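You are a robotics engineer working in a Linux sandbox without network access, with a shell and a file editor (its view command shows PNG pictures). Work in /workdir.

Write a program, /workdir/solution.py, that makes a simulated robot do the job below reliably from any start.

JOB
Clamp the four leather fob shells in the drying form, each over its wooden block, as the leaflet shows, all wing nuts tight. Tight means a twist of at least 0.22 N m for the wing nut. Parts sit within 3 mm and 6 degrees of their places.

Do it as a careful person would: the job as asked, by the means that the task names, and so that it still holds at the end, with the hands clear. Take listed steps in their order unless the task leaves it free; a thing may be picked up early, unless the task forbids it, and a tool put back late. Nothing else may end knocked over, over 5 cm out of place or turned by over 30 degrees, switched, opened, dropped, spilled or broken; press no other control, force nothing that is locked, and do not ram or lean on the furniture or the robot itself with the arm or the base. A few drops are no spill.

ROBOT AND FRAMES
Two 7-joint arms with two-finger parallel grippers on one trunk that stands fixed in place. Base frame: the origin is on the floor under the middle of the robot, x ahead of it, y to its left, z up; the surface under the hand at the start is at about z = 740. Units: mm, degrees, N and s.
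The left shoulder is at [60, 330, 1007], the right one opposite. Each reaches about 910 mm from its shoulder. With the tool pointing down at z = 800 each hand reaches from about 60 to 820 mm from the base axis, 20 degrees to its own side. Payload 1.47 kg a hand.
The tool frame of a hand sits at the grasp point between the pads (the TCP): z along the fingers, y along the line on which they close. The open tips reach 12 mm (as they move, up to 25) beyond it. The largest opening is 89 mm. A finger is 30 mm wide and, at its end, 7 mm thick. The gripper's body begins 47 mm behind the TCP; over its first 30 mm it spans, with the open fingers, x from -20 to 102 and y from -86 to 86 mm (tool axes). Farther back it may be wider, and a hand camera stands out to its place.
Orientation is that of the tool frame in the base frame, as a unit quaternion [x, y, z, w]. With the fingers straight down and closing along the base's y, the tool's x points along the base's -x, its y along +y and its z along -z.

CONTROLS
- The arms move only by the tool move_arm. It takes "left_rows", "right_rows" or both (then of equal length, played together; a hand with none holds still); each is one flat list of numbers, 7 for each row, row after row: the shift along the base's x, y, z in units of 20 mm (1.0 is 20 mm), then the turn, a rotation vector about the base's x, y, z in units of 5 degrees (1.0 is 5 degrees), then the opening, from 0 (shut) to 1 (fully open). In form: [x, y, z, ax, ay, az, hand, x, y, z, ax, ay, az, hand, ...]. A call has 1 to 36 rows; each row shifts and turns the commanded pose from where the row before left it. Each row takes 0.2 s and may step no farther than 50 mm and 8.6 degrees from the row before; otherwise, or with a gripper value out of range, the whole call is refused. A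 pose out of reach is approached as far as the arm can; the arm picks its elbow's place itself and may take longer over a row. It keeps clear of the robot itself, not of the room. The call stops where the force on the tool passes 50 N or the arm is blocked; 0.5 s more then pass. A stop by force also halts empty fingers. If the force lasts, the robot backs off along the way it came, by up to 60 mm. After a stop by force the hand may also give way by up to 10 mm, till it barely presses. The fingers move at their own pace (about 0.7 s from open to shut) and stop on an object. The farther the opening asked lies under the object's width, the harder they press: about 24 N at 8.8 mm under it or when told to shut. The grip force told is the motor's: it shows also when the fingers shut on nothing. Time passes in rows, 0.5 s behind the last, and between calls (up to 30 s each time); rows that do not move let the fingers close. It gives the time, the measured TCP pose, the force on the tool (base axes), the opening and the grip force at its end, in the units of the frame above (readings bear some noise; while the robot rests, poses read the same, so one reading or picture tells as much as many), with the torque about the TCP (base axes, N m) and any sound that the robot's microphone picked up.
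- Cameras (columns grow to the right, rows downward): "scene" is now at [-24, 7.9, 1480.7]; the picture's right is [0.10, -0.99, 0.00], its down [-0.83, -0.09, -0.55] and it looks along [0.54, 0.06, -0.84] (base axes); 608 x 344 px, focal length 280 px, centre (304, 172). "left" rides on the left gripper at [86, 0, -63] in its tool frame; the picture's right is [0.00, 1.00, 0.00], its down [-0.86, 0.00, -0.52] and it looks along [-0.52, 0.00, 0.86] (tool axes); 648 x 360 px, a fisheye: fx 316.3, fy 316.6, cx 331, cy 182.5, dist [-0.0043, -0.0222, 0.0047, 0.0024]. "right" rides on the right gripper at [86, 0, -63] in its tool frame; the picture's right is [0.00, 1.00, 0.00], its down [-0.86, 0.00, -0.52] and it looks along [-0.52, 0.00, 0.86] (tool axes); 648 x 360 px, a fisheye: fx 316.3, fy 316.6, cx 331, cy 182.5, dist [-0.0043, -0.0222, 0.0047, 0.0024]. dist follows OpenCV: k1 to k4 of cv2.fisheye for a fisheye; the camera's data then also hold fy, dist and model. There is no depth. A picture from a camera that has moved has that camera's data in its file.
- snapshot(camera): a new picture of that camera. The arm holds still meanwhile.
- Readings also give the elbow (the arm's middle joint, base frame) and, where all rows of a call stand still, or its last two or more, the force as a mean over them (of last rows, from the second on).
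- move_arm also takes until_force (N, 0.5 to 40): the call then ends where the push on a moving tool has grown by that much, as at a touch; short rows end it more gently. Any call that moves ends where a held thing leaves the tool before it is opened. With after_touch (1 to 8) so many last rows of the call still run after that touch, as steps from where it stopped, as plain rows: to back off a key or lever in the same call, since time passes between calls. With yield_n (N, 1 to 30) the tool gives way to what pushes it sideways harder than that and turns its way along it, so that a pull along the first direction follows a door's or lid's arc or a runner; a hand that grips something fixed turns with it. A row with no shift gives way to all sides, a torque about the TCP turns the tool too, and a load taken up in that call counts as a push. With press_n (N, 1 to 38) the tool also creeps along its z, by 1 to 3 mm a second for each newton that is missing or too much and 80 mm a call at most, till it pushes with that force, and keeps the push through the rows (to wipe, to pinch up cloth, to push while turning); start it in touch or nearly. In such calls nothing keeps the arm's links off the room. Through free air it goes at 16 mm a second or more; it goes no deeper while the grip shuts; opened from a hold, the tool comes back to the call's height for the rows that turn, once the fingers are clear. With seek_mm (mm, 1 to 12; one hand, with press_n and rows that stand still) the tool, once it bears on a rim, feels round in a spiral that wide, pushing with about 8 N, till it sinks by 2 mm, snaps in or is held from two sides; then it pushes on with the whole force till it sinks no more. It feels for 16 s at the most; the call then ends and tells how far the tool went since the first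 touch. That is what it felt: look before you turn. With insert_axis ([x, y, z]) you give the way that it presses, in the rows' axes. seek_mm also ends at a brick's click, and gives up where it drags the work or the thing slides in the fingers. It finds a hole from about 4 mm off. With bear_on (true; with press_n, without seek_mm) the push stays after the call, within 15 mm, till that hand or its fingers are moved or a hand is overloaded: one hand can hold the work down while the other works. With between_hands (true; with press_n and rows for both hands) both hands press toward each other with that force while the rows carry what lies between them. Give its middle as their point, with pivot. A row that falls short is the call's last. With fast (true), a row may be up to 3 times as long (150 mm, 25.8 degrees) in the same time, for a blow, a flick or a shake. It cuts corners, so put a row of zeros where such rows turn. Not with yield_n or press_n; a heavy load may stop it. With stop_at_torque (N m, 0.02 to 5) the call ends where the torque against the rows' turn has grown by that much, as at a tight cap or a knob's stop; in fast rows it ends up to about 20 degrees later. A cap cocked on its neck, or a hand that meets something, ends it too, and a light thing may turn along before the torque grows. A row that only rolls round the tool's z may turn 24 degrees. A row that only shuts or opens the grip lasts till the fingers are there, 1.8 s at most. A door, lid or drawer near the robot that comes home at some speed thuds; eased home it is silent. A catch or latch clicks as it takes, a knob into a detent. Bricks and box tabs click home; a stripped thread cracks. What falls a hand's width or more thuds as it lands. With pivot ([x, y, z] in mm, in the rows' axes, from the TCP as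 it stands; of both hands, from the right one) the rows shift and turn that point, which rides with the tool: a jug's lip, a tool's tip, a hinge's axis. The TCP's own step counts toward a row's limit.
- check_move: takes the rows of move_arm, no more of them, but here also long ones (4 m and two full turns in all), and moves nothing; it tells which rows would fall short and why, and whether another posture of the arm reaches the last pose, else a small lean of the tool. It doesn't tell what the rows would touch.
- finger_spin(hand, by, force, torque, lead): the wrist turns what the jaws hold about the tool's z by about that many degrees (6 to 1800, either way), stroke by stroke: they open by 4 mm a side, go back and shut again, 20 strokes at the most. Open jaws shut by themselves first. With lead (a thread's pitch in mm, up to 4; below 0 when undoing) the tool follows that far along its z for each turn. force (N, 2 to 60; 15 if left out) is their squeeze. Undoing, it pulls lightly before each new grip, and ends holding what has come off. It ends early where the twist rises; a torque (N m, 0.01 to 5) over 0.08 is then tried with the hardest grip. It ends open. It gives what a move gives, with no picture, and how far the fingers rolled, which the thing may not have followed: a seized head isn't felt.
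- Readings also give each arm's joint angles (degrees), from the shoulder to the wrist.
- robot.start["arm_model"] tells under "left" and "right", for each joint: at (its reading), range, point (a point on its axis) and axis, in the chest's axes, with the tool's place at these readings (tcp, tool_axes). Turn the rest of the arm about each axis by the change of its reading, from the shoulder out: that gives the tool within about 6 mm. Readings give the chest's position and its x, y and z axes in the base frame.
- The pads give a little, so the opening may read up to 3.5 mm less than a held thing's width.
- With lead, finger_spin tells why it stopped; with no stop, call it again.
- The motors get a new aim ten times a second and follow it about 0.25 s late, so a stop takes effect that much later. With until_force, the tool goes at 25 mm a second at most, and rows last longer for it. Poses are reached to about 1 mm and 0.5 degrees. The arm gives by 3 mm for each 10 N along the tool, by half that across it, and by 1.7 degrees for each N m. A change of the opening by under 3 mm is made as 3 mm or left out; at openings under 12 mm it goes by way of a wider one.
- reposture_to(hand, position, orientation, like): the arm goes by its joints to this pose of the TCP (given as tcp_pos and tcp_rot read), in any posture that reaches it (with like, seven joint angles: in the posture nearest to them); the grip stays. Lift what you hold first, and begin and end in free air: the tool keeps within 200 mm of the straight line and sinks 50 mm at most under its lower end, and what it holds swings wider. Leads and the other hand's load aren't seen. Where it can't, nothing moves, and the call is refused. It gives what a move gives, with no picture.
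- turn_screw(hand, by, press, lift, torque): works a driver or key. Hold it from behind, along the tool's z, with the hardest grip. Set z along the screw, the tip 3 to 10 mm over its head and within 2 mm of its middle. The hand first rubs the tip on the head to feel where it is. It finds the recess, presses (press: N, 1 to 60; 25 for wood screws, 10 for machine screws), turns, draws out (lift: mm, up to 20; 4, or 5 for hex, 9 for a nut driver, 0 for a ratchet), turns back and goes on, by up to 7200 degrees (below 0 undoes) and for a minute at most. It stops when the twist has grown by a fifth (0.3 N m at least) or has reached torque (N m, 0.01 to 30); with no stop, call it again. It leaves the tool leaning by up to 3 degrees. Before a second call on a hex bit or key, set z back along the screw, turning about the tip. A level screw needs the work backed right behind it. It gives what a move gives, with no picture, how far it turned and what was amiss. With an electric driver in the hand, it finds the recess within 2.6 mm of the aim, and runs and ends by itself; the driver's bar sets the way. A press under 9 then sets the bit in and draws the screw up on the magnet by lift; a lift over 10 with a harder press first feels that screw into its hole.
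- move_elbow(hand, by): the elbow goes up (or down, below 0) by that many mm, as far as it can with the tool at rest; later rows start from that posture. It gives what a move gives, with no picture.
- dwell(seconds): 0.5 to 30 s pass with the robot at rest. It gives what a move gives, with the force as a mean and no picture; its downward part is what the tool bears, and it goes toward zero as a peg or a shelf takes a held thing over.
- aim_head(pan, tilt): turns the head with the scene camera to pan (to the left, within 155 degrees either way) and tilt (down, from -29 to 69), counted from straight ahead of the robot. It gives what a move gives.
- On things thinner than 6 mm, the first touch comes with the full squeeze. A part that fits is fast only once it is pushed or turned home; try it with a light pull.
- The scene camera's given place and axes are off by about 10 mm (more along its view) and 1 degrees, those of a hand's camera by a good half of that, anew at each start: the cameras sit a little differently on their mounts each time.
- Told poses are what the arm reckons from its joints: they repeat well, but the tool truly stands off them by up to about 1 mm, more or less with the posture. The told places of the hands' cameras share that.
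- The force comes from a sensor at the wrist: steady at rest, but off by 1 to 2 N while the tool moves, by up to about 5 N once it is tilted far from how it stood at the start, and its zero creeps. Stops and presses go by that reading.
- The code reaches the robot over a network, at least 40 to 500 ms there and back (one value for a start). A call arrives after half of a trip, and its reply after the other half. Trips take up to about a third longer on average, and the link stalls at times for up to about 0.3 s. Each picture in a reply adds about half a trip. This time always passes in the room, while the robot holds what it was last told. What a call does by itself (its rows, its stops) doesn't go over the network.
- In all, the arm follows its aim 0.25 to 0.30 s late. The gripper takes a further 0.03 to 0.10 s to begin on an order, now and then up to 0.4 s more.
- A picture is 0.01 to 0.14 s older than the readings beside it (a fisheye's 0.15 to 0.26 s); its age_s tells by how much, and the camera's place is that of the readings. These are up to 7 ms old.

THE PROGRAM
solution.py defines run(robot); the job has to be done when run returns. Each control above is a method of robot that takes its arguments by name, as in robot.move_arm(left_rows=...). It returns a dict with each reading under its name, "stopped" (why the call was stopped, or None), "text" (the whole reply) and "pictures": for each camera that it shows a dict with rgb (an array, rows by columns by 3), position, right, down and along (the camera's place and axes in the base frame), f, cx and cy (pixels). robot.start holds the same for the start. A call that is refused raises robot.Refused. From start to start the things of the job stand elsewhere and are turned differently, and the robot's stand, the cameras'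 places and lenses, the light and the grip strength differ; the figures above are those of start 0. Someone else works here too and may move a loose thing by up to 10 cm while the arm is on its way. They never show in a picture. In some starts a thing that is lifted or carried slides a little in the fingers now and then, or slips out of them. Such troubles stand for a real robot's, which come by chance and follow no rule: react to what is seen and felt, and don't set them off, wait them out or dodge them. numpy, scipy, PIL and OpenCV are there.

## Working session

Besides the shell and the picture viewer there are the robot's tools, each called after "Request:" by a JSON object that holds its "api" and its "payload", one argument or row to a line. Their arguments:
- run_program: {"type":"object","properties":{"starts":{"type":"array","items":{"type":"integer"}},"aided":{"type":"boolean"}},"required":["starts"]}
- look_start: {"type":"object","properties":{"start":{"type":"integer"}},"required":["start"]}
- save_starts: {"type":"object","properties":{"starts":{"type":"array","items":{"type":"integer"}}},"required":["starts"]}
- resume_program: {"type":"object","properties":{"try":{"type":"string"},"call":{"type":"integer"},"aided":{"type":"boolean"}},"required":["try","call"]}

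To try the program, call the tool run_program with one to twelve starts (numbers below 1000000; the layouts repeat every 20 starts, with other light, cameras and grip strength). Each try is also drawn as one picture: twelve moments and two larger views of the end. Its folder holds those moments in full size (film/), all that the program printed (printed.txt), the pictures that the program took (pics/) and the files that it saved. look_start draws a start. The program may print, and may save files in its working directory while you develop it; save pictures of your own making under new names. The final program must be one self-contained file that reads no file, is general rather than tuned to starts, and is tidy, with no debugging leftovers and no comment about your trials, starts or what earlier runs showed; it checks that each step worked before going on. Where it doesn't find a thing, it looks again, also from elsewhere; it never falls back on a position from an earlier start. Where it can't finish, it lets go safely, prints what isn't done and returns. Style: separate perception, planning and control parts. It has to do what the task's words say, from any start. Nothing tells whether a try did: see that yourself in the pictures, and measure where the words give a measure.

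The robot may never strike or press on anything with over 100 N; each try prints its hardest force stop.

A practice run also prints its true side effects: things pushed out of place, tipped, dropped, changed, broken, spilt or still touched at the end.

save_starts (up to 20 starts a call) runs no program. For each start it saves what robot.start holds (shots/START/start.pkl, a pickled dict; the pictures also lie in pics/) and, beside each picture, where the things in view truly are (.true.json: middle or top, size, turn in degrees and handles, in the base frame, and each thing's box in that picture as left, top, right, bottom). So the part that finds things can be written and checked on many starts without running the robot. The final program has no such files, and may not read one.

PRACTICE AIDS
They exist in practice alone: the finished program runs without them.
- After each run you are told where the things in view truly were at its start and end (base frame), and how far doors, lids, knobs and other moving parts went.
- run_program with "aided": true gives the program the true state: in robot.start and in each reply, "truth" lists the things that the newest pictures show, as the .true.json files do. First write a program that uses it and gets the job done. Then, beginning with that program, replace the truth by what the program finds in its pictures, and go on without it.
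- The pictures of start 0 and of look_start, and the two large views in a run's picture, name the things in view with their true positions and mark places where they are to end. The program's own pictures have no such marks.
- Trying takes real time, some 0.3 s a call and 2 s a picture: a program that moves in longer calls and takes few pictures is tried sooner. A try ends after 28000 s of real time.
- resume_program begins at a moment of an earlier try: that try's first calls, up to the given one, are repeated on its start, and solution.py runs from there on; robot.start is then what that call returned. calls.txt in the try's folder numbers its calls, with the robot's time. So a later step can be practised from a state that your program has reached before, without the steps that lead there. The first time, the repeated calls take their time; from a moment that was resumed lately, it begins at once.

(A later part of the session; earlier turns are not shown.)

```bash
cd /workdir && awk -F'[][ ]' '$2>=760 && $2<=900' runs/023_start1011/log.txt | cut -c1-260 | head -230
```

```text
[760 1522]    . snapshot right
[760 1522] identify wing nut c[515.5 -99.9 755.9] yaw 118.5 tilt 4.2 q0.85 d0.80 v0.44 -> None 
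[760 1522] == survey [515.5 -99.9 755.9]
[761 1528]    . move_arm r 8  [511.4 -98.6 866.8] tw -71.9 ln 9.3 gap 88.8 F [-0.3, -1.0, -0.8] T [0.15, -0.09, 0.03] q [ 22  13   8 120 -15  46  85] el [ 164 -279 1281] sw 11 
[762 1531]    . move_arm r 7  [513.6 -96.2 907.8] tw -117.2 ln 18.0 gap 88.8 F [0.0, -0.5, -0.7] T [0.06, -0.04, 0.02] q [ 31  18   3 103 -17  70 131] el [ 181 -255 1269] sw 7 
[763 1531]    . snapshot right
[763 1531] spot 
[763 1531] spot wing nut [508. -62. 781.] t1 m0.80; wing nut [418. -69. 778.] t90 m0.52
[763 1531] == examine wing nut [-108.   45.] real 2951
[763 1531] grasp left [605.8 412.2 772.5] tw 41 ln 0 cr 0.0 w 38.0/54 cost 4.4 det 0
[764 1535]    . move_arm r 4  [513.5 -96.6 930.4] tw -117.2 ln 0.1 gap 88.8 F [-0.2, -1.0, -0.8] T [0.16, -0.05, 0.0] q [ 23  10   4 112  -1  59 118] el [ 150 -287 1287] sw 3 
[765 1538]    . reposture r 0 {'hand': 'right'} [ 408.2 -360.7  979.4] tw 0.1 ln 0.2 gap 88.8 F [-0.3, -1.0, -0.9] T [0.18, -0.06, 0.0] q [ -5 -24   0 138   0  66   0] el [ -11 -324 1296] sw 0 
[766 1541]    . move_arm l 9  [659.7 359.1 820.9] tw 46.9 ln 0.3 gap 88.8 F [0.7, -0.5, -0.6] T [0.06, 0.11, -0.01] q [-9 35  8 94 -5 52 50] el [ 268  356 1219] sw 16 
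[766 1541] miss [-1.1  0.6 -0.1  0.1 -0.2  0. ]
[767 1541]    . snapshot left
[768 1543]    . move_arm l 3  [601.6 408.8 820.6] tw 41.4 ln 0.1 gap 88.8 F [0.6, -0.2, -0.6] T [0.02, 0.08, 0.0] q [-14  25   7 109  -4  46  44] el [ 228  367 1250] sw 12 
[768 1543] miss [ 0.6 -0.8 -0.4  0.1 -0.1 -0. ]
[769 1543]    . snapshot left
[769 1543] identify wing nut c[605.8 412.2 751.2] yaw -40.4 tilt 0.0 q1.00 d1.00 v1.00 -> wing nut c[606.2 404.5 752.4] yaw 140.9 tilt 2.2 q0.82 d0.80 v1.00 
[769 1543] grasp left [606.5 405.2 773.7] tw 43 ln 2 cr 0.0 w 38.0/54 cost 0.3 det 0
[769 1543] == take real 2963
[770 1548]    . move_arm l 4  [607.1 406.5 793. ] tw 43.0 ln 1.9 gap 53.5 F [0.4, -0.3, -0.6] T [0.02, 0.07, -0.01] q [-14  30   7 107  -2  45  44] el [ 246  372 1236] sw 14 
[771 1550]    . move_arm l 7 {'until_force': 5} [604.7 406.  772.2] tw 43.0 ln 2.4 gap 53.5 F [0.6, -0.3, -0.3] T [0.03, 0.09, -0.01] q [-15  32   7 108  -2  42  44] el [ 253  374 1229] sw 14 
[772 1552]    . move_arm l 1  [604.8 405.9 772.6] tw 43.0 ln 2.4 gap 38.1 F [0.5, -0.3, -0.3] T [0.03, 0.08, -0.01] q [-15  32   7 108  -2  42  44] el [ 253  374 1229] sw 14 
[773 1554]    . move_arm l 3  [605.4 405.7 797.4] tw 43.0 ln 2.4 gap 38.1 F [0.7, -0.2, -0.7] T [0.02, 0.09, -0.01] q [-15  29   7 107  -2  45  43] el [ 243  372 1238] sw 14 
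[773 1554] == insert wing nut [-108.   45.] real 2971
[774 1556]    . move_arm l 7  [552.2 255.7 830.5] tw 46.1 ln 1.1 gap 38.1 F [0.5, -0.5, -0.6] T [0.05, 0.07, -0.01] q [ -4  17  13 120  -4  44  49] el [ 193  328 1273] sw 17 
[774 1556] INJECT drop wing nut [553.2 254.9 799.8]
[775 1558]    . move_arm l 1  [552.2 256.  830.4] tw 46.1 ln 1.1 gap 47.6 F [0.5, -0.5, -0.5] T [0.07, 0.06, -0.01] q [ -4  17  13 120  -4  44  49] el [ 193  328 1273] sw 17 
[776 1559]    . move_arm l 3  [552.6 255.9 850.7] tw 46.1 ln 1.1 gap 47.6 F [0.7, -0.6, -0.4] T [0.07, 0.11, -0.01] q [ -4  14  13 120  -3  47  48] el [ 183  327 1278] sw 14 
[777 1561]    . move_arm l 1  [552.5 255.9 850.4] tw 46.1 ln 1.1 gap 0.0 F [0.6, -0.6, -0.3] T [0.07, 0.09, -0.01] q [ -4  14  13 120  -3  47  48] el [ 183  327 1278] sw 14 
[777 1561] SETBACK in insert the wing nut slipped out of the fingers
[777 1561] PRINT Trying again, as the wing nut slipped out of the fingers.
[777 1561] == recover wing nut [-108.   45.] real 2977
[778 1562]    . move_arm l 1  [552.5 255.9 850.5] tw 46.1 ln 1.1 gap 10.9 F [0.7, -0.7, -0.4] T [0.09, 0.1, -0.02] q [ -4  14  13 120  -3  47  48] el [ 183  327 1278] sw 14 
[779 1564]    . move_arm l 5  [552.4 256.2 895.2] tw 46.1 ln 1.1 gap 10.9 F [0.4, -0.4, -0.8] T [0.04, 0.05, -0.01] q [ -4  10  13 117  -2  53  47] el [ 163  326 1286] sw 10 
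[779 1564] == survey [552.9 255.4 896.1]
[780 1567]    . move_arm l 8  [552.8 252.2 905.3] tw 99.1 ln 17.8 gap 88.5 F [0.8, -0.5, -0.6] T [0.08, 0.12, 0.05] q [  8  13   9 112 -22  63 118] el [ 174  306 1281] sw 11 
[780 1567] miss [-0.4  0.7  0.6  0.2 -0.1 -0. ]
[781 1567]    . snapshot left
[781 1567] spot wing nut [596. 219. 749.] t89 m0.72
[781 1567] == examine wing nut [-108.   45.] real 2983
[781 1567] grasp left [596.  219.3 781.2] tw -138 ln 0 cr 0.0 DRAG [-45.   0.   0.]
[782 1572]    . move_arm l 12  [580.4 213.  878.3] tw 9.3 ln 5.4 gap 88.5 F [0.6, -0.7, -0.7] T [0.08, 0.07, 0.0] q [ -9  15  24 116 -10  45  17] el [ 186  329 1277] sw 27 
[783 1575]    . move_arm l 12  [607.6 173.3 877.7] tw -80.1 ln 7.3 gap 88.5 F [0.8, -0.4, -0.6] T [0.06, 0.1, 0.02] q [-10  29  34  97 -26  62 -62] el [ 244  331 1241] sw 61 
[784 1577]    . move_elbo l 0 {'hand': 'left', 'by': 150} [607.5 173.1 877.8] tw -80.0 ln 7.3 gap 88.5 F [0.4, -0.4, -0.4] T [0.05, 0.05, 0.01] q [ -2  27  25  98 -21  61 -65] el [ 238  315 1245] sw 44 
[785 1580]    . move_arm l 11  [623.4 151.  817.1] tw -132.1 ln 15.0 gap 88.5 F [0.4, -0.3, -0.2] T [0.06, 0.07, 0.03] q [  -4   32   28  106  -40   42 -102] el [ 254  319 1233] sw 64 
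[786 1581]    . move_elbo l 0 {'hand': 'left', 'by': 150} [623.6 150.7 817.4] tw -132.0 ln 14.9 gap 88.5 F [0.8, -0.5, -0.5] T [0.06, 0.09, 0.03] q [   6   29   16  107  -31   39 -107] el [ 245  295 1238] sw 39 
[786 1581] miss [-1.  -2.2 -0.3 -0.  -0.1 -0.1]
[787 1581]    . snapshot left
[788 1585]    . move_arm l 9  [585.1 213.4 816.6] tw -137.7 ln 15.1 gap 88.5 F [0.8, -0.5, -0.6] T [0.08, 0.09, 0.03] q [   0   20   15  121  -31   32 -111] el [ 209  317 1264] sw 33 
[789 1585]    . snapshot left
[789 1585] identify wing nut c[596.  219.3 748.7] yaw -176.9 tilt 88.7 q0.81 d0.80 v0.57 -> wing nut c[597.5 216.3 748.8] yaw -179.0 tilt 89.2 q0.71 d0.80 v1.00 
[789 1585] SETBACK in choose_way the wing nut is out of reach
[789 1585] PRINT Trying again, as the wing nut is out of reach.
[789 1585] == recover wing nut [-108.   45.] real 3003
[790 1592]    . move_arm l 1  [585.2 213.4 816.9] tw -137.7 ln 15.1 gap 88.5 F [0.7, -0.6, -0.6] T [0.1, 0.07, 0.04] q [   0   20   15  121  -31   32 -111] el [ 209  317 1265] sw 33 
[791 1594]    . move_arm l 5  [584.4 213.8 862.3] tw -137.7 ln 15.1 gap 88.5 F [1.0, -0.4, -0.7] T [0.05, 0.12, 0.02] q [  -2   15   18  121  -26   37 -116] el [ 184  318 1277] sw 26 
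[791 1594] == survey [584.6 213.2 863. ]
[792 1597]    . move_arm l 11  [585.5 212.6 877.2] tw -51.9 ln 3.1 gap 88.5 F [0.4, -0.4, -0.8] T [0.05, 0.06, -0.01] q [  4  20  10 106  -7  56 -47] el [ 208  309 1265] sw 15 
[793 1600]    . move_arm l 11  [584.8 211.3 892.9] tw 33.3 ln 8.7 gap 88.5 F [0.7, -0.4, -0.3] T [0.05, 0.08, 0.01] q [ 15  13  -1 116  -7  44  39] el [ 172  301 1281] sw 1 
[794 1603]    . move_arm l 10  [584.7 210.6 905.2] tw 103.0 ln 18.2 gap 88.5 F [1.0, -0.3, -0.7] T [0.05, 0.14, 0.05] q [ 28  21 -10 101 -15  66 116] el [ 200  266 1262] sw -11 
[795 1603]    . snapshot left
[795 1603] spot wing nut [598. 216. 749.] t89 m0.79; wing nut [389. 144. 753.] t4 m0.49
[795 1603] == examine wing nut [-108.   45.] real 3017
[795 1603] SETBACK in choose_way the wing nut is out of reach
[795 1603] PRINT Trying again, as the wing nut is out of reach.
[795 1603] == recover wing nut [-108.   45.] real 3018
[796 1607]    . move_arm l 1  [584.8 210.6 905.3] tw 102.8 ln 18.2 gap 88.5 F [0.9, -0.4, -0.8] T [0.07, 0.13, 0.04] q [ 28  21 -10 101 -15  65 116] el [ 199  266 1262] sw -11 
[797 1609]    . move_arm l 5  [585.2 211.  950. ] tw 102.8 ln 18.2 gap 88.5 F [0.9, -0.3, -0.7] T [0.06, 0.12, 0.04] q [ 28  19 -10  97 -15  72 114] el [ 190  271 1268] sw -10 
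[797 1609] == survey [585.4 210.5 950.9]
[798 1610]    . move_arm l 2  [584.4 207.1 905.8] tw 103.7 ln 17.8 gap 88.5 F [1.2, -0.4, -0.5] T [0.05, 0.16, 0.06] q [ 28  21 -10 100 -15  66 116] el [ 200  266 1262] sw -10 
[798 1610] miss [ 0.8  0.6  0.2  0.1 -0.  -0.3]
[799 1610]    . snapshot left
[799 1610] bias [0.49, -0.12, 0.4, -0.2, -0.04, 0.19]
[799 1610] spot wing nut [598. 217. 750.] t91 m0.77; wing nut [401. 149. 754.] t174 m0.57
[799 1610] == examine wing nut [-108.   45.] real 3024
[799 1610] SETBACK in choose_way the wing nut is out of reach
[799 1610] PRINT Trying again, as the wing nut is out of reach.
[799 1610] == recover wing nut [-108.   45.] real 3025
[800 1614]    . move_arm l 1  [584.7 206.9 906.5] tw 103.7 ln 17.6 gap 88.5 F [0.9, -0.3, -0.5] T [0.04, 0.12, 0.05] q [ 28  21 -10 100 -15  66 116] el [ 200  266 1262] sw -11 
[801 1616]    . move_arm l 5  [585.  207.6 950.7] tw 103.6 ln 17.7 gap 88.5 F [0.9, -0.7, -0.6] T [0.11, 0.12, 0.04] q [ 28  19 -10  96 -14  72 115] el [ 190  270 1268] sw -10 
[801 1616] miss [-0.3 -0.7  0.8 -0.1  0.1  0. ]
[802 1618]    . move_arm l 6  [473.9  48.4 920.5] tw 94.6 ln 15.7 gap 88.5 F [0.9, -0.5, -0.5] T [0.07, 0.12, 0.05] q [ 39  11   1 112 -18  62 110] el [ 141  262 1285] sw 3 
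[802 1618] miss [ 0.1  1.   0.1 -0.5  0.2  0.1]
[803 1618]    . snapshot left
[803 1618] form True [-1.   0.7  1.3  0. ] [471.   44.8 756.6] yaw -94.2 tilt 0.0 q0.92 v0.82
[803 1618] == survey [585.6 207.  952. ]
[804 1621]    . move_arm l 6  [585.  204.7 906.3] tw 103.5 ln 17.9 gap 88.5 F [0.8, -0.5, -0.7] T [0.09, 0.1, 0.04] q [ 28  21  -9 100 -15  65 116] el [ 199  266 1262] sw -10 
[805 1621]    . snapshot left
[805 1621] spot wing nut [598. 216. 745.] t91 m0.83; wing nut [618. 226. 752.] t87 m0.63; wing nut [391. 142. 753.] t10 m0.57
[805 1621] spot wing nut [435. 167. 776.] t87 m0.65; wing nut [529. 158. 774.] t85 m0.52
[805 1621] == examine wing nut [-108.   45.] real 3037
[805 1621] grasp left [599.  217.  780.8] tw 57 ln 25 cr 0.8 DRAG [-45.   0.   0.]
[806 1628]    . move_arm l 9  [582.2 124.6 810.1] tw 66.3 ln 15.2 gap 88.5 F [0.8, -0.3, -0.5] T [0.05, 0.09, 0.03] q [ 27  26  -1 111 -22  40  87] el [ 218  252 1246] sw 5 
[807 1628]    . snapshot left
[808 1631]    . move_arm l 7  [580.5 200.3 809.9] tw 59.2 ln 14.8 gap 88.5 F [0.6, -0.4, -0.6] T [0.06, 0.06, 0.03] q [ 21  22  -4 119 -21  34  80] el [ 207  278 1260] sw 2 
[809 1631]    . snapshot left
[809 1631] identify wing nut c[597.9 216.  744.8] yaw -179.6 tilt 91.0 q0.90 d0.80 v0.87 -> wing nut c[597.3 216.4 748.3] yaw -177.6 tilt 89.6 q0.80 d0.80 v1.00 
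[809 1631] grasp left [598.3 217.5 784.1] tw 57 ln 25 cr 0.0 DRAG [-43.5 -11.6   0. ]
[809 1631] == drag real 3048
[810 1636]    . move_arm l 7  [596.  214.6 790.4] tw 57.2 ln 24.9 gap 0.0 F [1.0, -0.5, -0.6] T [0.07, 0.1, 0.08] q [ 27  25 -11 119 -38  29  95] el [ 217  260 1250] sw -5 
[811 1638]    . move_arm l 6 {'until_force': 2} [597.3 216.7 783.8] tw 57.1 ln 25.3 gap 0.0 F [1.0, -0.4, -0.5] T [0.05, 0.09, 0.07] q [ 28  26 -12 119 -38  29  96] el [ 221  257 1246] sw -7 stopped in row 5 (left hand): the force on the tool changed by as muc
[812 1643]    . move_arm l 18 {'press_n': 4} [555.1 205.1 768.3] tw 59.4 ln 25.5 gap 0.0 F [3.2, 0.3, 2.9] T [0.11, 0.05, 0.09] q [ 32  24 -14 126 -44  26 104] el [ 206  252 1254] sw -8 
[813 1645]    . move_arm l 4  [553.1 204.5 795.1] tw 59.4 ln 25.1 gap 0.0 F [1.2, -0.5, -0.8] T [0.08, 0.11, 0.08] q [ 32  20 -12 127 -41  30 101] el [ 191  262 1266] sw -5 
[813 1645] miss [ 2.   0.6  3.2  0.1 -0.5  0.1]
[813 1645] == examine wing nut [-108.   45.] real 3062
[813 1645] grasp left [554.2 196.  764.7] tw -72 ln 0 cr 0.0 w 37.5/54 cost 62.0 det 1
[814 1649]    . move_arm l 14  [522.1 205.8 811.3] tw 5.5 ln 0.2 gap 88.8 F [1.0, -0.9, -0.3] T [0.11, 0.15, -0.01] q [  5  15  10 126  -4  39   8] el [ 186  309 1276] sw 12 
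[815 1652]    . move_arm l 13  [478.9 208.4 816.7] tw -71.1 ln 0.2 gap 88.8 F [0.7, -0.5, -0.7] T [0.06, 0.09, -0.01] q [ -4   8  20 135  -4  37 -68] el [ 152  318 1290] sw 14 
[815 1652] miss [-0.7 -0.6  0.6  0.2  0.  -0.3]
[816 1652]    . snapshot left
[817 1654]    . move_arm l 3  [552.7 211.2 817.6] tw -74.2 ln 0.3 gap 88.8 F [0.6, -0.7, -0.5] T [0.09, 0.09, -0.01] q [ -3  20  18 119  -9  43 -68] el [ 207  322 1266] sw 27 
[818 1654]    . snapshot left
[818 1654] identify wing nut c[553.8 204.8 748.3] yaw -177.6 tilt 89.6 q0.80 d0.80 v1.00 -> None 
[818 1654] == survey [553.8 204.8 748.3]
[819 1662]    . move_arm l 12  [552.5 205.9 864.3] tw 19.1 ln 9.4 gap 88.8 F [0.9, -0.6, -0.8] T [0.08, 0.11, 0.02] q [  9  10   6 126  -7  36  25] el [ 158  309 1287] sw 6 
[820 1665]    . move_arm l 12  [552.7 202.1 907.6] tw 104.4 ln 18.0 gap 88.8 F [1.0, -0.5, -0.4] T [0.07, 0.13, 0.05] q [ 23  15  -2 108 -18  65 120] el [ 179  281 1276] sw 0 
[820 1665] miss [ 0.9  0.3 -1.1 -0.   0.2  0.3]
[821 1665]    . snapshot left
[821 1665] spot wing nut [598. 216. 746.] t90 m0.85
[821 1665] spot wing nut [440. 173. 779.] t92 m0.59; wing nut [527. 154. 768.] t96 m0.58
[821 1665] == examine wing nut [-108.   45.] real 3087
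[821 1665] grasp left [599.  217.4 781.9] tw 57 ln 25 cr 0.0 DRAG [-45.   0.   0.]
[822 1672]    . move_arm l 9  [582.4 125.7 811.8] tw 66.4 ln 15.0 gap 88.8 F [0.9, -0.6, -0.5] T [0.08, 0.1, 0.04] q [ 21  26   4 111 -25  41  89] el [ 222  262 1247] sw 15 
[823 1672]    . snapshot left
[824 1675]    . move_arm l 7  [580.8 200.4 811.1] tw 59.0 ln 15.0 gap 88.8 F [0.9, -0.4, -0.7] T [0.05, 0.09, 0.03] q [ 15  22   2 119 -25  35  82] el [ 210  287 1260] sw 11 
[825 1675]    . snapshot left
[825 1675] identify wing nut c[598.  216.4 746. ] yaw -179.1 tilt 90.1 q0.93 d0.80 v0.76 -> wing nut c[597.4 216.8 748.5] yaw -177.2 tilt 89.8 q0.81 d0.80 v1.00 
[825 1675] grasp left [598.4 217.8 784.3] tw 57 ln 25 cr 0.0 DRAG [-43.5 -11.6   0. ]
[825 1675] == drag real 3100
[826 1680]    . move_arm l 7  [595.4 215.2 790. ] tw 57.2 ln 24.7 gap 0.0 F [1.1, -0.5, -0.6] T [0.08, 0.11, 0.08] q [ 22  25  -5 119 -41  30  98] el [ 221  270 1250] sw 5 
[826 1680] miss [ 0.2  0.8  0.7  0.2 -0.1 -0.1]
[827 1682]    . move_arm l 6 {'until_force': 2} [596.6 216.9 783.1] tw 56.9 ln 25.2 gap 0.0 F [1.3, -0.7, -0.5] T [0.09, 0.14, 0.09] q [ 22  26  -6 119 -42  30  98] el [ 225  268 1247] sw 5 stopped in row 5 (left hand): the force on the tool changed by as much
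[828 1687]    . move_arm l 18 {'press_n': 4} [555.8 206.  768.2] tw 59.2 ln 25.4 gap 0.0 F [3.7, 0.9, 4.1] T [0.09, 0.04, 0.07] q [ 26  24  -8 126 -47  27 107] el [ 211  263 1255] sw 4 
[829 1689]    . move_arm l 4  [553.4 205.1 794.7] tw 59.5 ln 25.1 gap 0.0 F [0.9, -0.6, -0.8] T [0.09, 0.07, 0.07] q [ 26  20  -6 126 -44  31 103] el [ 195  271 1266] sw 5 
[829 1689] miss [ 2.4  0.9  3.5 -0.  -0.5 -0.1]
[829 1689] == examine wing nut [-108.   45.] real 3115
[829 1689] grasp left [431.9 159.1 792.2] tw -88 ln 0 cr 0.0 w 37.7/54 cost 62.8 det 1
[830 1692]    . move_arm l 11  [469.7 203.3 839.6] tw -7.8 ln 13.9 gap 88.8 F [0.9, -0.7, -0.6] T [0.09, 0.1, -0.01] q [ 15  -2   2 148   6  20 -14] el [  99  318 1302] sw -1 
[831 1695]    . move_arm l 10  [409.8 201.8 839.3] tw -56.4 ln 5.6 gap 88.8 F [0.5, -0.5, -0.4] T [0.05, 0.08, -0.03] q [ 19  -8  -1 150   8  35 -65] el [  72  326 1304] sw -0 
[832 1698]    . move_arm l 10  [368.4 201.3 845.8] tw -89.8 ln 0.3 gap 88.8 F [0.7, -0.4, -0.4] T [0.05, 0.09, -0.02] q [ 23 -14   0 154   0  41 -90] el [  41  338 1304] sw 0 
[832 1698] miss [-0.6  0.6 -0.6 -0.1 -0.3  0.1]
[833 1698]    . snapshot left
[834 1700]    . move_arm l 3  [437.6 173.2 845.3] tw -89.8 ln 0.1 gap 88.8 F [0.6, -0.5, -0.5] T [0.05, 0.08, -0.01] q [ 23  -1   0 140   0  41 -90] el [ 106  311 1301] sw 0 
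[835 1700]    . snapshot left
[835 1700] form True [-0.1 -0.3 -0.6 -0.1] [470.8  44.4 756. ] yaw -94.3 tilt 0.0 q0.91 v0.41
[835 1700] identify wing nut c[435.4 167.4 776.2] yaw 157.6 tilt 87.3 q0.70 d0.80 v0.78 -> wing nut c[432.9 155.3 780.8] yaw 148.9 tilt 178.6 q0.60 d0.80 v1.00 
[835 1700] == examine wing nut [-108.   45.] real 3132
[835 1700] grasp left [554.3 196.3 765. ] tw -72 ln 0 cr 0.0 w 37.5/54 cost 60.7 det 1
[836 1708]    . move_arm l 8  [496.  148.6 829. ] tw -26.3 ln 0.2 gap 88.8 F [0.6, -0.6, 0.0] T [0.06, 0.09, -0.02] q [ 25  12  -3 127   0  41 -27] el [ 163  284 1283] sw -3 
[837 1710]    . move_arm l 7  [525.6 136.4 818. ] tw 5.1 ln 0.3 gap 88.8 F [0.5, -0.6, -0.5] T [0.07, 0.08, -0.01] q [ 28  19  -6 120   2  42   3] el [ 188  267 1268] sw -9 
[837 1710] miss [ 0.8 -0.7  0.  -0.1 -0.   0.3]
[838 1710]    . snapshot left
[839 1712]    . move_arm l 3  [547.8 207.2 818.1] tw -3.1 ln 0.2 gap 88.8 F [0.5, -0.6, -0.6] T [0.07, 0.06, -0.02] q [ 22  18  -8 120   4  42  -6] el [ 194  284 1269] sw -12 
[840 1712]    . snapshot left
[840 1712] identify wing nut c[553.9 205.1 748.5] yaw -177.2 tilt 89.8 q0.81 d0.80 v1.00 -> None 
[840 1712] == survey [553.9 205.1 748.5]
[841 1718]    . move_arm l 8  [551.6 205.2 868.6] tw 58.6 ln 10.1 gap 88.8 F [0.7, -0.6, -0.6] T [0.08, 0.09, 0.01] q [ 35  12 -18 122  -8  42  67] el [ 158  281 1284] sw -15 
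[842 1721]    . move_arm l 7  [553.7 203.4 905.6] tw 104.6 ln 17.7 gap 88.8 F [0.9, -0.5, -0.9] T [0.08, 0.12, 0.04] q [ 45  17 -26 108 -10  63 115] el [ 170  253 1273] sw -30 
[842 1721] miss [-0.5 -1.   0.8  0.3  0.2 -0.2]
[843 1721]    . snapshot left
[843 1721] spot wing nut [598. 217. 746.] t91 m0.86; wing nut [580. 229. 754.] t85 m0.48
[843 1721] spot wing nut [526. 154. 767.] t94 m0.59; wing nut [439. 173. 776.] t92 m0.59
[843 1721] == examine wing nut [-108.   45.] real 3155
[843 1721] grasp left [599.1 217.9 782.1] tw 57 ln 25 cr 0.0 DRAG [-31.8 -31.8   0. ]
[844 1727]    . move_arm l 9  [582.6 126.3 811.9] tw 66.3 ln 15.3 gap 88.8 F [0.8, -0.5, -0.6] T [0.07, 0.08, 0.03] q [ 40  27 -16 112 -12  38  80] el [ 205  227 1246] sw -24 
[845 1727]    . snapshot left
[846 1730]    . move_arm l 7  [580.7 200.7 810.9] tw 58.9 ln 15.0 gap 88.8 F [0.7, -0.6, -0.5] T [0.08, 0.08, 0.04] q [ 35  22 -18 120 -12  33  74] el [ 199  254 1259] sw -23 
[847 1730]    . snapshot left
[847 1730] identify wing nut c[598.1 216.8 746. ] yaw 179.8 tilt 90.9 q0.93 d0.80 v0.76 -> wing nut c[597.5 217.3 748. ] yaw -177.5 tilt 89.8 q0.79 d0.80 v1.00 
[847 1730] grasp left [598.5 218.4 783.8] tw 57 ln 25 cr 0.0 DRAG [-43.5 -11.6   0. ]
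[847 1730] == drag real 3167
[848 1736]    . move_arm l 7  [596.3 216.2 791. ] tw 57.2 ln 24.9 gap 0.0 F [1.1, -0.5, -0.7] T [0.08, 0.09, 0.07] q [ 42  27 -26 120 -26  26  87] el [ 207  230 1246] sw -37 
[848 1736] miss [-0.6 -0.1 -0.8 -0.  -0.1 -0.2]
[849 1738]    . move_arm l 6 {'until_force': 2} [597.6 217.1 783.3] tw 57.0 ln 24.9 gap 0.0 F [0.8, -0.8, -0.6] T [0.09, 0.07, 0.07] q [ 41  28 -26 120 -26  25  87] el [ 211  228 1242] sw -38 stopped in row 5 (left hand): the force on the tool changed by as mu
[850 1742]    . move_arm l 18 {'press_n': 4} [555.7 205.2 768. ] tw 59.3 ln 25.2 gap 0.0 F [3.4, 0.4, 3.9] T [0.12, 0.05, 0.07] q [ 48  26 -29 128 -31  22  95] el [ 194  222 1250] sw -41 
[851 1744]    . move_arm l 4  [553.7 205.2 795.3] tw 59.3 ln 24.9 gap 0.0 F [0.9, -0.3, -1.0] T [0.07, 0.06, 0.07] q [ 48  22 -29 128 -30  26  93] el [ 180  236 1263] sw -34 
[851 1744] miss [ 2.   0.   2.7  0.  -0.4 -0. ]
[851 1744] == examine wing nut [-108.   45.] real 3179
[851 1744] grasp left [409.3 -91.6 781.2] tw 48 ln 23 cr 206.6 w 38.0/54 cost 225.7 det 0
[852 1749]    . move_arm l 12  [406.1 -15.9 825.1] tw 42.2 ln 0.1 gap 88.8 F [0.6, -0.5, -0.3] T [0.05, 0.09, -0.01] q [ 48  15  -3 123   1  42  41] el [ 147  237 1276] sw -4 
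[853 1749]    . snapshot left
[854 1752]    . move_arm l 7  [404.  -91.4 825.3] tw 48.5 ln 0.0 gap 88.8 F [0.7, -0.7, -0.5] T [0.09, 0.1, -0.01] q [ 52  24  -1 110   1  46  48] el [ 164  199 1253] sw -2 
[855 1752]    . snapshot left
[855 1752] identify wing nut c[409.8 -91.6 755.9] yaw 87.5 tilt 1.6 q0.81 d0.80 v0.42 -> None 
[855 1752] == survey [409.8 -91.6 755.9]
[856 1758]    . move_arm l 8  [406.2 -89.2 865.7] tw 4.2 ln 9.0 gap 88.8 F [0.3, -1.0, -0.4] T [0.12, 0.02, -0.01] q [ 45  15   6 118  -4  38   7] el [ 146  236 1276] sw 7 
[857 1761]    . move_arm l 7  [409.1 -87.8 906.4] tw -39.9 ln 18.2 gap 88.8 F [0.2, -0.8, -0.5] T [0.09, 0.03, -0.05] q [ 31  10  16 120  16  38 -55] el [ 139  265 1286] sw 9 
[858 1761]    . snapshot left
[858 1761] spot 
[858 1761] spot wing nut [511. -63. 784.] t1 m0.63; wing nut [511. -94. 775.] t97 m0.57; wing nut [472.  57. 776.] t126 m0.53; wing nut [404. -70. 778.] t95 m0.48; wing nut [450. -88. 780.] t2 m0.48
[858 1761] == examine wing nut [-108.   45.] real 3202
[858 1761] SETBACK in choose_way the wing nut is out of reach
[858 1761] PRINT Trying again, as the wing nut is out of reach.
[858 1761] == recover wing nut [-108.   45.] real 3202
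[859 1765]    . move_arm l 1  [409.  -87.5 906.3] tw -39.9 ln 18.1 gap 88.8 F [0.3, -0.8, -0.5] T [0.07, 0.04, -0.04] q [ 31  10  16 120  16  38 -55] el [ 139  265 1287] sw 9 
[860 1767]    . move_arm l 5  [408.8 -87.2 951.4] tw -39.9 ln 18.2 gap 88.8 F [0.4, -0.5, -0.6] T [0.04, 0.06, -0.05] q [ 31   6  16 117  15  45 -53] el [ 124  275 1292] sw 6 
[861 1769]    . move_arm l 5  [470.7  39.7 921.6] tw -54.4 ln 14.9 gap 88.8 F [0.3, -0.6, -0.3] T [0.06, 0.04, -0.04] q [ 22   4   9 122  17  47 -70] el [ 125  295 1295] sw 1 
[862 1769]    . snapshot left
[862 1769] form True [-0.  -0.3  0.  -0. ] [470.8  44.2 756. ] yaw -94.3 tilt 0.0 q0.94 v0.83
[862 1769] == survey [408.9 -87.6 952.1]
[863 1772]    . move_arm l 5  [408.9 -83.6 906.1] tw -40.1 ln 18.0 gap 88.8 F [0.3, -0.6, -0.4] T [0.05, 0.02, -0.05] q [ 30  10  16 120  16  38 -55] el [ 138  267 1287] sw 9 
[864 1772]    . snapshot left
[864 1772] spot 
[864 1772] spot wing nut [513. -68. 777.] t111 m0.57; wing nut [455. -91. 782.] t11 m0.50; wing nut [473.  46. 781.] t5 m0.50; wing nut [404. -85. 775.] t120 m0.46
[864 1772] == examine wing nut [-108.   45.] real 3215
[864 1772] grasp left [437.  163.9 792.9] tw -76 ln 0 cr 0.0 w 38.2/54 cost 61.5 det 1
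[865 1777]    . move_arm l 8  [364.9 191.2 845.1] tw -75.2 ln 0.1 gap 88.8 F [0.5, -0.8, -0.4] T [0.1, 0.08, -0.02] q [ 22 -14   3 154   1  40 -76] el [  40  335 1304] sw -4 
[866 1777]    . snapshot left
[867 1779]    . move_arm l 3  [440.1 179.4 845.1] tw -77.7 ln 0.1 gap 88.8 F [0.6, -0.5, -0.3] T [0.06, 0.09, -0.02] q [ 20   0   2 140   0  41 -78] el [ 107  311 1300] sw -0 
[867 1779] miss [-1.1 -0.   0.5 -0.1 -0.1 -0.1]
[868 1779]    . snapshot left
[868 1779] form True [0.  0.3 0.2 0. ] [470.8  44.4 756.1] yaw -94.3 tilt 0.0 q0.87 v0.33
[868 1779] identify wing nut c[438.5 172.7 776.3] yaw 170.4 tilt 92.2 q0.64 d0.80 v0.90 -> wing nut c[433.5 155.6 780.2] yaw 100.3 tilt 177.8 q0.63 d0.80 v1.00 
[868 1779] == examine wing nut [-108.   45.] real 3227
[868 1779] grasp left [397.7 150.8 793.2] tw -2 ln 20 cr 0.0 DRAG [-39.  -22.5   0. ]
[869 1788]    . move_arm l 8  [411.9 114.6 831.5] tw -6.8 ln 0.3 gap 88.8 F [0.5, -0.4, -0.4] T [0.04, 0.07, -0.01] q [ 25   2   7 139   0  39  -7] el [ 114  298 1298] sw 1 
[870 1790]    . move_arm l 8  [393.7  74.4 823.9] tw 37.2 ln 0.2 gap 88.8 F [0.5, -0.4, -0.2] T [0.05, 0.07, -0.02] q [ 29   4   9 138  -1  38  38] el [ 121  287 1295] sw 3 
[870 1790] miss [ 1.5  0.2 -0.6 -0.2  0.1  0.3]
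[871 1790]    . snapshot left
[872 1792]    . move_arm l 3  [395.7 149.2 822.9] tw 28.6 ln 0.4 gap 88.8 F [0.5, -0.5, -0.6] T [0.05, 0.07, -0.02] q [ 24  -2   4 146   1  36  28] el [  96  310 1302] sw -1 
[873 1792]    . snapshot left
[873 1792] bias [0.06, 0.03, -0.24, 0.2, -0.08, -0.07]
[873 1792] identify wing nut c[401.1 148.9 754. ] yaw 72.6 tilt 174.4 q0.69 d0.80 v0.51 -> washer c[429.6 155.6 762. ] yaw 104.2 tilt 60.8 q0.57 d0.80 v1.00 
[873 1792] PRINT Stopping, as one wing nut could not be fitted.
[873 1792] == withdraw real 3241
[874 1797]    . move_arm l 4  [395.2 148.9 929.4] tw 28.7 ln 0.3 gap 88.8 F [0.2, -0.5, -0.6] T [0.06, 0.03, -0.02] q [ 24 -14   5 138   1  56  28] el [  38  335 1304] sw -6 
[875 1800]    . reposture l 0 {'hand': 'left'} [377.5 478.2 979.7] tw -0.1 ln 0.2 gap 88.8 F [0.4, -0.8, -0.4] T [0.1, 0.06, -0.02] q [-25 -24   0 138   0  66   0] el [  -4  301 1296] sw 1 
[875 1800] PRINT Not done: 1 of 4 wing nuts not fitted.
```

```bash
cd /workdir && awk -F'[][ ]' '$2>=655 && $2<=820' runs/023_start1036/log.txt | grep -v "snapshot" | cut -c1-200 | awk '!/   \. / || /until_force/' | head -150; grep -c blocked runs/023*/log.txt
```

```text
[655 1250] == put_down wing nut [-108.   45.] real 2650
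[659 1263] miss [-0.8 -1.1 -0.4  0.1  0.   0.3]
[660 1265]    . move_arm r 6 {'until_force': 3} [ 726.4 -292.5  768.3] tw -60.7 ln 64.4 gap 38.0 F [1.6, -0.5, -0.8] T [-0.09, -0.01, -0.12] q [ 32  55 -19  88 -70  52 133] el [ 296 -201 1134] sw -29 
[662 1268] == examine wing nut [-108.   45.] real 2670
[662 1268] grasp right [ 732.1 -301.   776.8] tw -61 ln 25 cr 0.0 w 38.0/54 cost 14.5 det 0
[666 1273] bias [-0.06, -0.77, 0.74, 0.1, -0.08, -0.04]
[666 1273] identify wing nut c[ 732.7 -302.   751.5] yaw -148.3 tilt 0.0 q1.00 d1.00 v1.00 -> wing nut c[ 727.6 -294.9  750.6] yaw 31.6 tilt 1.1 q0.82 d0.80 v1.00 
[666 1273] grasp right [ 727.3 -294.3  775.9] tw -62 ln 24 cr 0.0 w 38.0/54 cost 14.5 det 0
[666 1273] == take real 2677
[667 1278] miss [-0.2  0.1 -1.  -0.2 -0.   0. ]
[668 1280]    . move_arm r 7 {'until_force': 5} [ 726.4 -293.   775.9] tw -61.5 ln 23.7 gap 53.5 F [0.6, 0.3, -0.4] T [-0.05, 0.08, -0.05] q [  9  46  -1  86 -32  43  89] el [ 305 -291 1172] sw 9 
[670 1284] == insert wing nut [-108.   45.] real 2686
[671 1287] miss [ 0.9 -0.7  0.1  0.3  0.3 -0. ]
[671 1287] INJECT drop wing nut [587.1 103.8 799.7]
[673 1290] miss [-0.2 -0.8 -0.6  0.   0.   0. ]
[674 1291] SETBACK in insert the wing nut slipped out of the fingers
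[674 1291] PRINT Trying again, as the wing nut slipped out of the fingers.
[674 1291] == recover wing nut [-108.   45.] real 2694
[677 1296] miss [ 0.3  0.8 -0.6 -0.1  0.2 -0.2]
[678 1296] bias [-0.52, 0.79, -0.73, -0.15, 0.23, -0.01]
[678 1296] form True [-0.   0.5  0.1  0. ] [522.5  76.8 755.7] yaw -92.3 tilt 0.0 q0.98 v0.80
[678 1296] == survey [586.6 104.2 901.1]
[680 1302] miss [-0.5 -0.7  1.4  0.1 -0.4  0.3]
[681 1302] spot wing nut [657.  69. 750.] t88 m0.74; wing nut [451. -92. 750.] t124 m0.60; wing nut [558. -66. 758.] t1 m0.55
[681 1302] spot wing nut [475. 187. 779.] t4 m0.79; wing nut [575. 190. 767.] t124 m0.52
[681 1302] == examine wing nut [-108.   45.] real 2707
[681 1302] grasp left [657.2  69.3 783. ] tw -141 ln 0 cr 114.6 DRAG [-31.8 -31.8   0. ]
[686 1319] miss [-1.   0.3  0.9  0.1  0.2  0.2]
[689 1322] identify wing nut c[657.2  69.3 750.5] yaw 158.4 tilt 88.0 q0.92 d0.80 v0.47 -> wing nut c[656.6  70.4 748.4] yaw 166.5 tilt 88.1 q0.77 d0.80 v1.00 
[689 1322] grasp left [656.6  70.4 780.9] tw -141 ln 0 cr 124.2 DRAG [-39.   22.5   0. ]
[689 1322] == drag real 2728
[692 1331]    . move_arm l 6 {'until_force': 2} [656.6  71.2 780.8] tw -141.3 ln 0.4 gap 0.0 F [0.4, 0.5, 1.0] T [-0.05, 0.03, -0.03] q [   7   50   24   78  -22   56 -129] el [ 311  278 1158] sw 53 s
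[694 1337] miss [ 1.2 -0.7  2.   0.  -0.2 -0.1]
[694 1337] == examine wing nut [-108.   45.] real 2746
[694 1337] grasp left [615.5  84.2 764.5] tw -80 ln 0 cr 124.2 w 37.7/54 cost 190.1 det 1
[696 1341] bias [0.17, -0.25, -0.26, 0.11, -0.04, -0.17]
[698 1343] identify wing nut c[617.7  92.9 748.4] yaw 166.5 tilt 88.1 q0.77 d0.80 v1.00 -> wing nut c[620.4  91.2 748.3] yaw 167.0 tilt 87.5 q0.74 d0.80 v1.00 
[698 1343] grasp left [618.3  82.5 764.3] tw -79 ln 0 cr 125.2 w 37.7/54 cost 191.9 det 1
[698 1343] == take real 2757
[700 1350]    . move_arm l 11 {'until_force': 5} [618.5  82.8 790.6] tw -79.0 ln 0.5 gap 54.0 F [0.2, 0.5, 0.7] T [-0.08, 0.01, -0.03] q [ 12  40  15  91 -13  51 -71] el [ 280  271 1199] sw 36 stopped
[700 1350] SETBACK in take something is under the fingers
[700 1350] PRINT Trying again, as something is under the fingers.
[700 1350] == recover wing nut [-108.   45.] real 2789
[704 1355] bias [-0.1, -0.19, 0.43, 0.12, 0.2, -0.07]
[704 1355] form True [-0.9  0.1  1.1  0.2] [521.7  76.9 756.8] yaw -92.1 tilt 0.0 q0.94 v0.83
[704 1355] == survey [618.5  82.8 835.8]
[706 1362] miss [ 0.6  1.4  0.   0.2 -0.   0.3]
[707 1362] spot wing nut [621.  90. 745.] t90 m0.85; wing nut [554. -66. 757.] t3 m0.62
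[707 1362] spot wing nut [561. -40. 785.] t6 m0.81; wing nut [473. 187. 781.] t4 m0.80; wing nut [620.  91. 749.] t95 m0.80; wing nut [573. 191. 767.] t130 m0.54
[707 1362] == examine wing nut [-108.   45.] real 2825
[707 1362] grasp left [618.2  81.4 761.6] tw -81 ln 0 cr 143.3 w 38.1/54 cost 238.0 det 1
[710 1376] miss [-1.5 -0.5 -0.5  0.4 -0.2 -0.2]
[713 1378] identify wing nut c[620.5  90.  745. ] yaw 164.7 tilt 90.4 q0.92 d0.80 v0.92 -> wing nut c[620.2  91.1 748.6] yaw 166.9 tilt 87.7 q0.75 d0.80 v1.00 
[713 1378] grasp left [618.1  82.4 764.7] tw -79 ln 0 cr 128.8 w 37.7/54 cost 220.4 det 1
[713 1378] == take real 2845
[715 1385]    . move_arm l 11 {'until_force': 5} [618.9  83.  790.4] tw -79.1 ln 0.1 gap 54.0 F [-0.1, 0.7, 1.2] T [-0.09, 0.05, -0.03] q [ 10  40  17  91 -14  51 -70] el [ 282  275 1198] sw 40 stoppe
[715 1385] SETBACK in take something is under the fingers
[715 1385] PRINT Trying again, as something is under the fingers.
[715 1385] == recover wing nut [-108.   45.] real 2875
[719 1390] form True [-0.3  0.2 -0.6 -0. ] [521.4  77.  756.2] yaw -92.1 tilt 0.0 q0.94 v0.83
[719 1390] == survey [618.2  82.5 835.7]
[721 1398] miss [ 0.1 -0.1 -1.2 -0.2  0.1 -0. ]
[722 1398] spot wing nut [620.  90. 744.] t90 m0.88; wing nut [555. -65. 757.] t0 m0.61
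[722 1398] spot wing nut [620.  90. 747.] t93 m0.84; wing nut [472. 187. 780.] t5 m0.79; wing nut [562. -38. 787.] t2 m0.78; wing nut [573. 190. 768.] t128 m0.55
[722 1398] == examine wing nut [-108.   45.] real 2908
[722 1398] grasp left [620.4  89.8 776.4] tw 83 ln 0 cr 146.7 DRAG [ -0. -20.   0.]
[724 1405] bias [0.22, 0.44, 0.83, 0.02, -0.02, 0.09]
[725 1407] miss [-0.3  1.   0.5  0.  -0.3 -0.1]
[726 1407] identify wing nut c[620.4  89.8 743.8] yaw 164.5 tilt 89.5 q0.95 d0.80 v0.93 -> wing nut c[620.3  91.1 749.2] yaw 167.0 tilt 89.8 q0.81 d0.80 v1.00 
[726 1407] grasp left [620.3  91.1 781.8] tw 83 ln 0 cr 121.3 DRAG [ -0. -45.   0.]
[726 1407] == drag real 2918
[728 1413]    . move_arm l 6 {'until_force': 2} [620.1  92.  780.7] tw 83.1 ln 0.2 gap 0.0 F [0.0, 0.5, 1.2] T [-0.06, 0.05, -0.04] q [19 40  5 93 -4 48 86] el [ 273  252 1199] sw 11 stopped in row 5 
[730 1420] miss [ 0.4  1.1  1.9  0.1 -0.1  0. ]
[730 1420] == examine wing nut [-108.   45.] real 2931
[730 1420] grasp left [618.3  37.6 765.6] tw -75 ln 0 cr 121.3 w 37.6/54 cost 188.0 det 1
[733 1428] miss [-0.2 -1.1  0.   0.1  0.2  0.2]
[737 1432] identify wing nut c[620.3  46.1 749.2] yaw 167.0 tilt 89.8 q0.81 d0.80 v1.00 -> wing nut c[621.4  47.4 748.6] yaw 166.1 tilt 87.7 q0.70 d0.80 v1.00 
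[737 1432] grasp left [619.1  38.7 764.7] tw -76 ln 0 cr 125.7 w 37.5/54 cost 191.0 det 1
[737 1432] == take real 2946
[739 1439]    . move_arm l 11 {'until_force': 5} [619.4  39.3 790.8] tw -76.0 ln 0.2 gap 53.5 F [-0.3, 0.7, 1.1] T [-0.07, 0.04, -0.04] q [ 16  44  15  85 -13  53 -69] el [ 286  251 1184] sw 34 stoppe
[739 1439] SETBACK in take something is under the fingers
[739 1439] PRINT Trying again, as something is under the fingers.
[739 1439] == recover wing nut [-108.   45.] real 2974
[743 1444] bias [-0.05, 0.03, -0.72, 0.07, 0.16, -0.14]
[743 1444] form True [ 0.1 -0.2 -0.2 -0. ] [521.5  76.9 756. ] yaw -92.1 tilt 0.0 q0.93 v0.83
[743 1444] == survey [619.2  38.5 836.1]
[744 1446] miss [ 0.1  0.4  1.2 -0.1 -0.3  0.3]
[745 1446] bias [0.12, 0.34, 1.64, -0.09, -0.18, 0.18]
[745 1446] spot wing nut [620.  50. 742.] t123 m0.82; wing nut [439. -16. 753.] t171 m0.50
[745 1446] spot wing nut [621.  48. 751.] t126 m0.72; wing nut [466. -30. 784.] t3 m0.69; wing nut [562. -42. 765.] t99 m0.51
[745 1446] == examine wing nut [-108.   45.] real 3004
[745 1446] grasp left [619.5  49.2 758.7] tw 111 ln 25 cr 172.9 w 38.3/54 cost 378.5 det 3
[750 1458] identify wing nut c[620.4  50.2 741.8] yaw 174.8 tilt 123.3 q0.89 d0.80 v0.91 -> wing nut c[621.4  47.1 749.2] yaw 167.1 tilt 89.9 q0.85 d0.80 v1.00 
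[750 1458] grasp left [619.5  38.5 765.7] tw -75 ln 0 cr 120.3 w 37.6/54 cost 211.6 det 1
[750 1458] == take real 3017
[753 1469]    . move_arm l 10 {'until_force': 5} [619.8  40.  791. ] tw -75.7 ln 0.1 gap 54.0 F [-0.3, 0.4, 1.1] T [-0.03, 0.01, -0.02] q [ 13  44  19  85 -16  54 -66] el [ 290  259 1182] sw 43 stoppe
[753 1469] SETBACK in take something is under the fingers
[753 1469] PRINT Trying again, as something is under the fingers.
[753 1469] == recover wing nut [-108.   45.] real 3049
[757 1474] form True [0.  0.1 0.2 0. ] [521.5  77.  756.2] yaw -92.1 tilt 0.0 q0.94 v0.83
[757 1474] == survey [619.   39.2 836. ]
[758 1477] miss [ 0.4 -0.   1.5 -0.  -0.5  0.4]
[759 1477] bias [0.07, 0.3, 0.85, -0.03, -0.19, 0.04]
[759 1477] spot wing nut [620.  50. 741.] t123 m0.82; wing nut [601.  60. 748.] t92 m0.62; wing nut [428. -15. 751.] t5 m0.49
[759 1477] spot wing nut [466. -30. 784.] t3 m0.71; wing nut [621.  48. 751.] t126 m0.69; wing nut [562. -41. 764.] t107 m0.54; wing nut [585. -36. 773.] t127 m0.46
[759 1477] == examine wing nut [-108.   45.] real 3081
[759 1477] grasp left [620.4  50.5 778.7] tw -93 ln 0 cr 175.0 DRAG [ -0. -32.   0.]
[761 1486] miss [-0.1  0.4 -1.2  0.1  0.2 -0.2]
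[762 1486] bias [-0.35, -0.76, -0.75, 0.04, 0.14, -0.0]
[764 1488] bias [0.05, 0.9, 0.41, 0.02, 0.01, -0.0]
[764 1488] identify wing nut c[620.4  50.5 741.4] yaw 174.8 tilt 123.1 q0.89 d0.80 v0.93 -> wing nut c[621.1  47.3 749.3] yaw 167.2 tilt 90.3 q0.66 d0.80 v1.00 
[764 1488] grasp left [621.1  47.3 782. ] tw -93 ln 0 cr 120.7 DRAG [ -0. -32.   0.]
[764 1488] == drag real 3095
[766 1497]    . move_arm l 6 {'until_force': 2} [620.9  47.9 780.6] tw -93.2 ln 0.2 gap 0.0 F [0.1, 0.7, 1.0] T [-0.09, 0.05, -0.03] q [ 19  44  10  86  -9  51 -88] el [ 283  244 1184] sw 23 stopped i
[768 1502] miss [ 0.   0.7  2.5 -0.  -0.2  0. ]
[768 1502] == examine wing nut [-108.   45.] real 3109
[768 1502] grasp right [602.6  59.5 784.6] tw -51 ln 25 cr 2.0 DRAG [43.5 11.6  0. ]
[769 1505] miss [ 0.1 -0.5 -1.   0.2  0.2  0.1]
[771 1511] miss [-1.   0.4 -0.5  0.1 -0.1 -0.5]
[774 1514] identify wing nut c[601.2  59.9 748.3] yaw 130.0 tilt 92.4 q0.80 d0.80 v0.44 -> None 
[774 1514] == survey [601.2  59.9 748.3]
[775 1520] miss [ 0.2  1.2 -0.2 -0.1  0.2 -0.1]
[776 1520] spot wing nut [622.  14. 740.] t88 m0.87
[776 1520] spot wing nut [613.  10. 770.] t125 m0.53; wing nut [513.  83. 781.] t7 m0.49; wing nut [559. -36. 782.] t7 m0.47; wing nut [588. -34. 775.] t132 m0.47
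[776 1520] == examine wing nut [-108.   45.] real 3136
[776 1520] grasp right [622.9  13.2 775.5] tw -91 ln 25 cr 171.7 DRAG [-10.  -17.3   0. ]
[776 1520] == examine wing nut [-108.   45.] real 3136
[776 1520] grasp right [550.4 -67.7 795.4] tw 2 ln 20 cr 0.0 DRAG [ -0. -32.   0.]
[780 1532] identify wing nut c[553.8 -65.8 756.9] yaw 86.7 tilt 2.6 q0.77 d0.80 v0.48 -> washer c[560.4 -34.6 760.4] yaw 45.8 tilt 63.3 q0.55 d0.80 v1.00 
[780 1532] == examine wing nut [-108.   45.] real 3152
[780 1532] grasp right [451.  -92.  765.6] tw 109 ln 0 cr 2.0 w 38.5/50 cost 143.9 det 2
[786 1544] identify wing nut c[451.3 -91.8 750.3] yaw 50.2 tilt 123.6 q0.68 d0.80 v0.56 -> None 
[786 1544] == survey [451.3 -91.8 750.3]
[788 1553] miss [ 0.3 -0.5 -1.4  0.4 -0.7  0.1]
[789 1553] spot wing nut [623.  15. 747.] t89 m0.80
[789 1553] spot wing nut [611.   1. 769.] t84 m0.67; wing nut [569. -34. 774.] t115 m0.65
[789 1553] == examine wing nut [-108.   45.] real 3179
[789 1553] grasp right [621.    6.3 763.3] tw -134 ln 0 cr 132.4 w 37.7/54 cost 201.8 det 1
[793 1562] miss [ 0.  -0.7  0.8 -0.2 -0.1  0.3]
[794 1562] identify wing nut c[623.1  15.  747.1] yaw 167.0 tilt 88.6 q0.87 d0.80 v0.71 -> wing nut c[622.6  15.4 747.3] yaw 166.5 tilt 89.2 q0.73 d0.80 v1.00 
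[794 1562] grasp right [620.5   6.8 763.6] tw -135 ln 0 cr 132.2 w 37.5/53 cost 201.4 det 1
[794 1562] == take real 3193
[795 1568] miss [ 0.8  0.4 -0.7  0.3  0.2 -0. ]
[796 1570]    . move_arm r 11 {'until_force': 5} [619.8   8.  791.1] tw -134.5 ln 0.1 gap 54.0 F [0.5, -0.4, 0.3] T [0.03, 0.13, -0.01] q [ 28  48   5  77  -5  56 137] el [ 281 -210 1166] sw 12 stoppe
[796 1570] SETBACK in take something is under the fingers
[796 1570] PRINT Trying again, as something is under the fingers.
[796 1570] == recover wing nut [-108.   45.] real 3223
[800 1575] form True [ 1.5 -0.9 -0.7 -0. ] [523.1  76.1 755.5] yaw -92.1 tilt 0.0 q0.92 v0.81
[800 1575] == survey [620.3   6.2 836.2]
[802 1578] bias [-0.15, 0.56, 0.12, 0.04, 0.07, 0.2]
runs/023_start1001/log.txt:0
runs/023_start1002/log.txt:0
runs/023_start1008/log.txt:0
runs/023_start1011/log.txt:0
runs/023_start1014/log.txt:0
runs/023_start1023/log.txt:0
runs/023_start1036/log.txt:0
runs/023_start1047/log.txt:0
runs/023_start126/log.txt:0
runs/023_start127/log.txt:0
runs/023_start128/log.txt:0
runs/023_start140/log.txt:0
```

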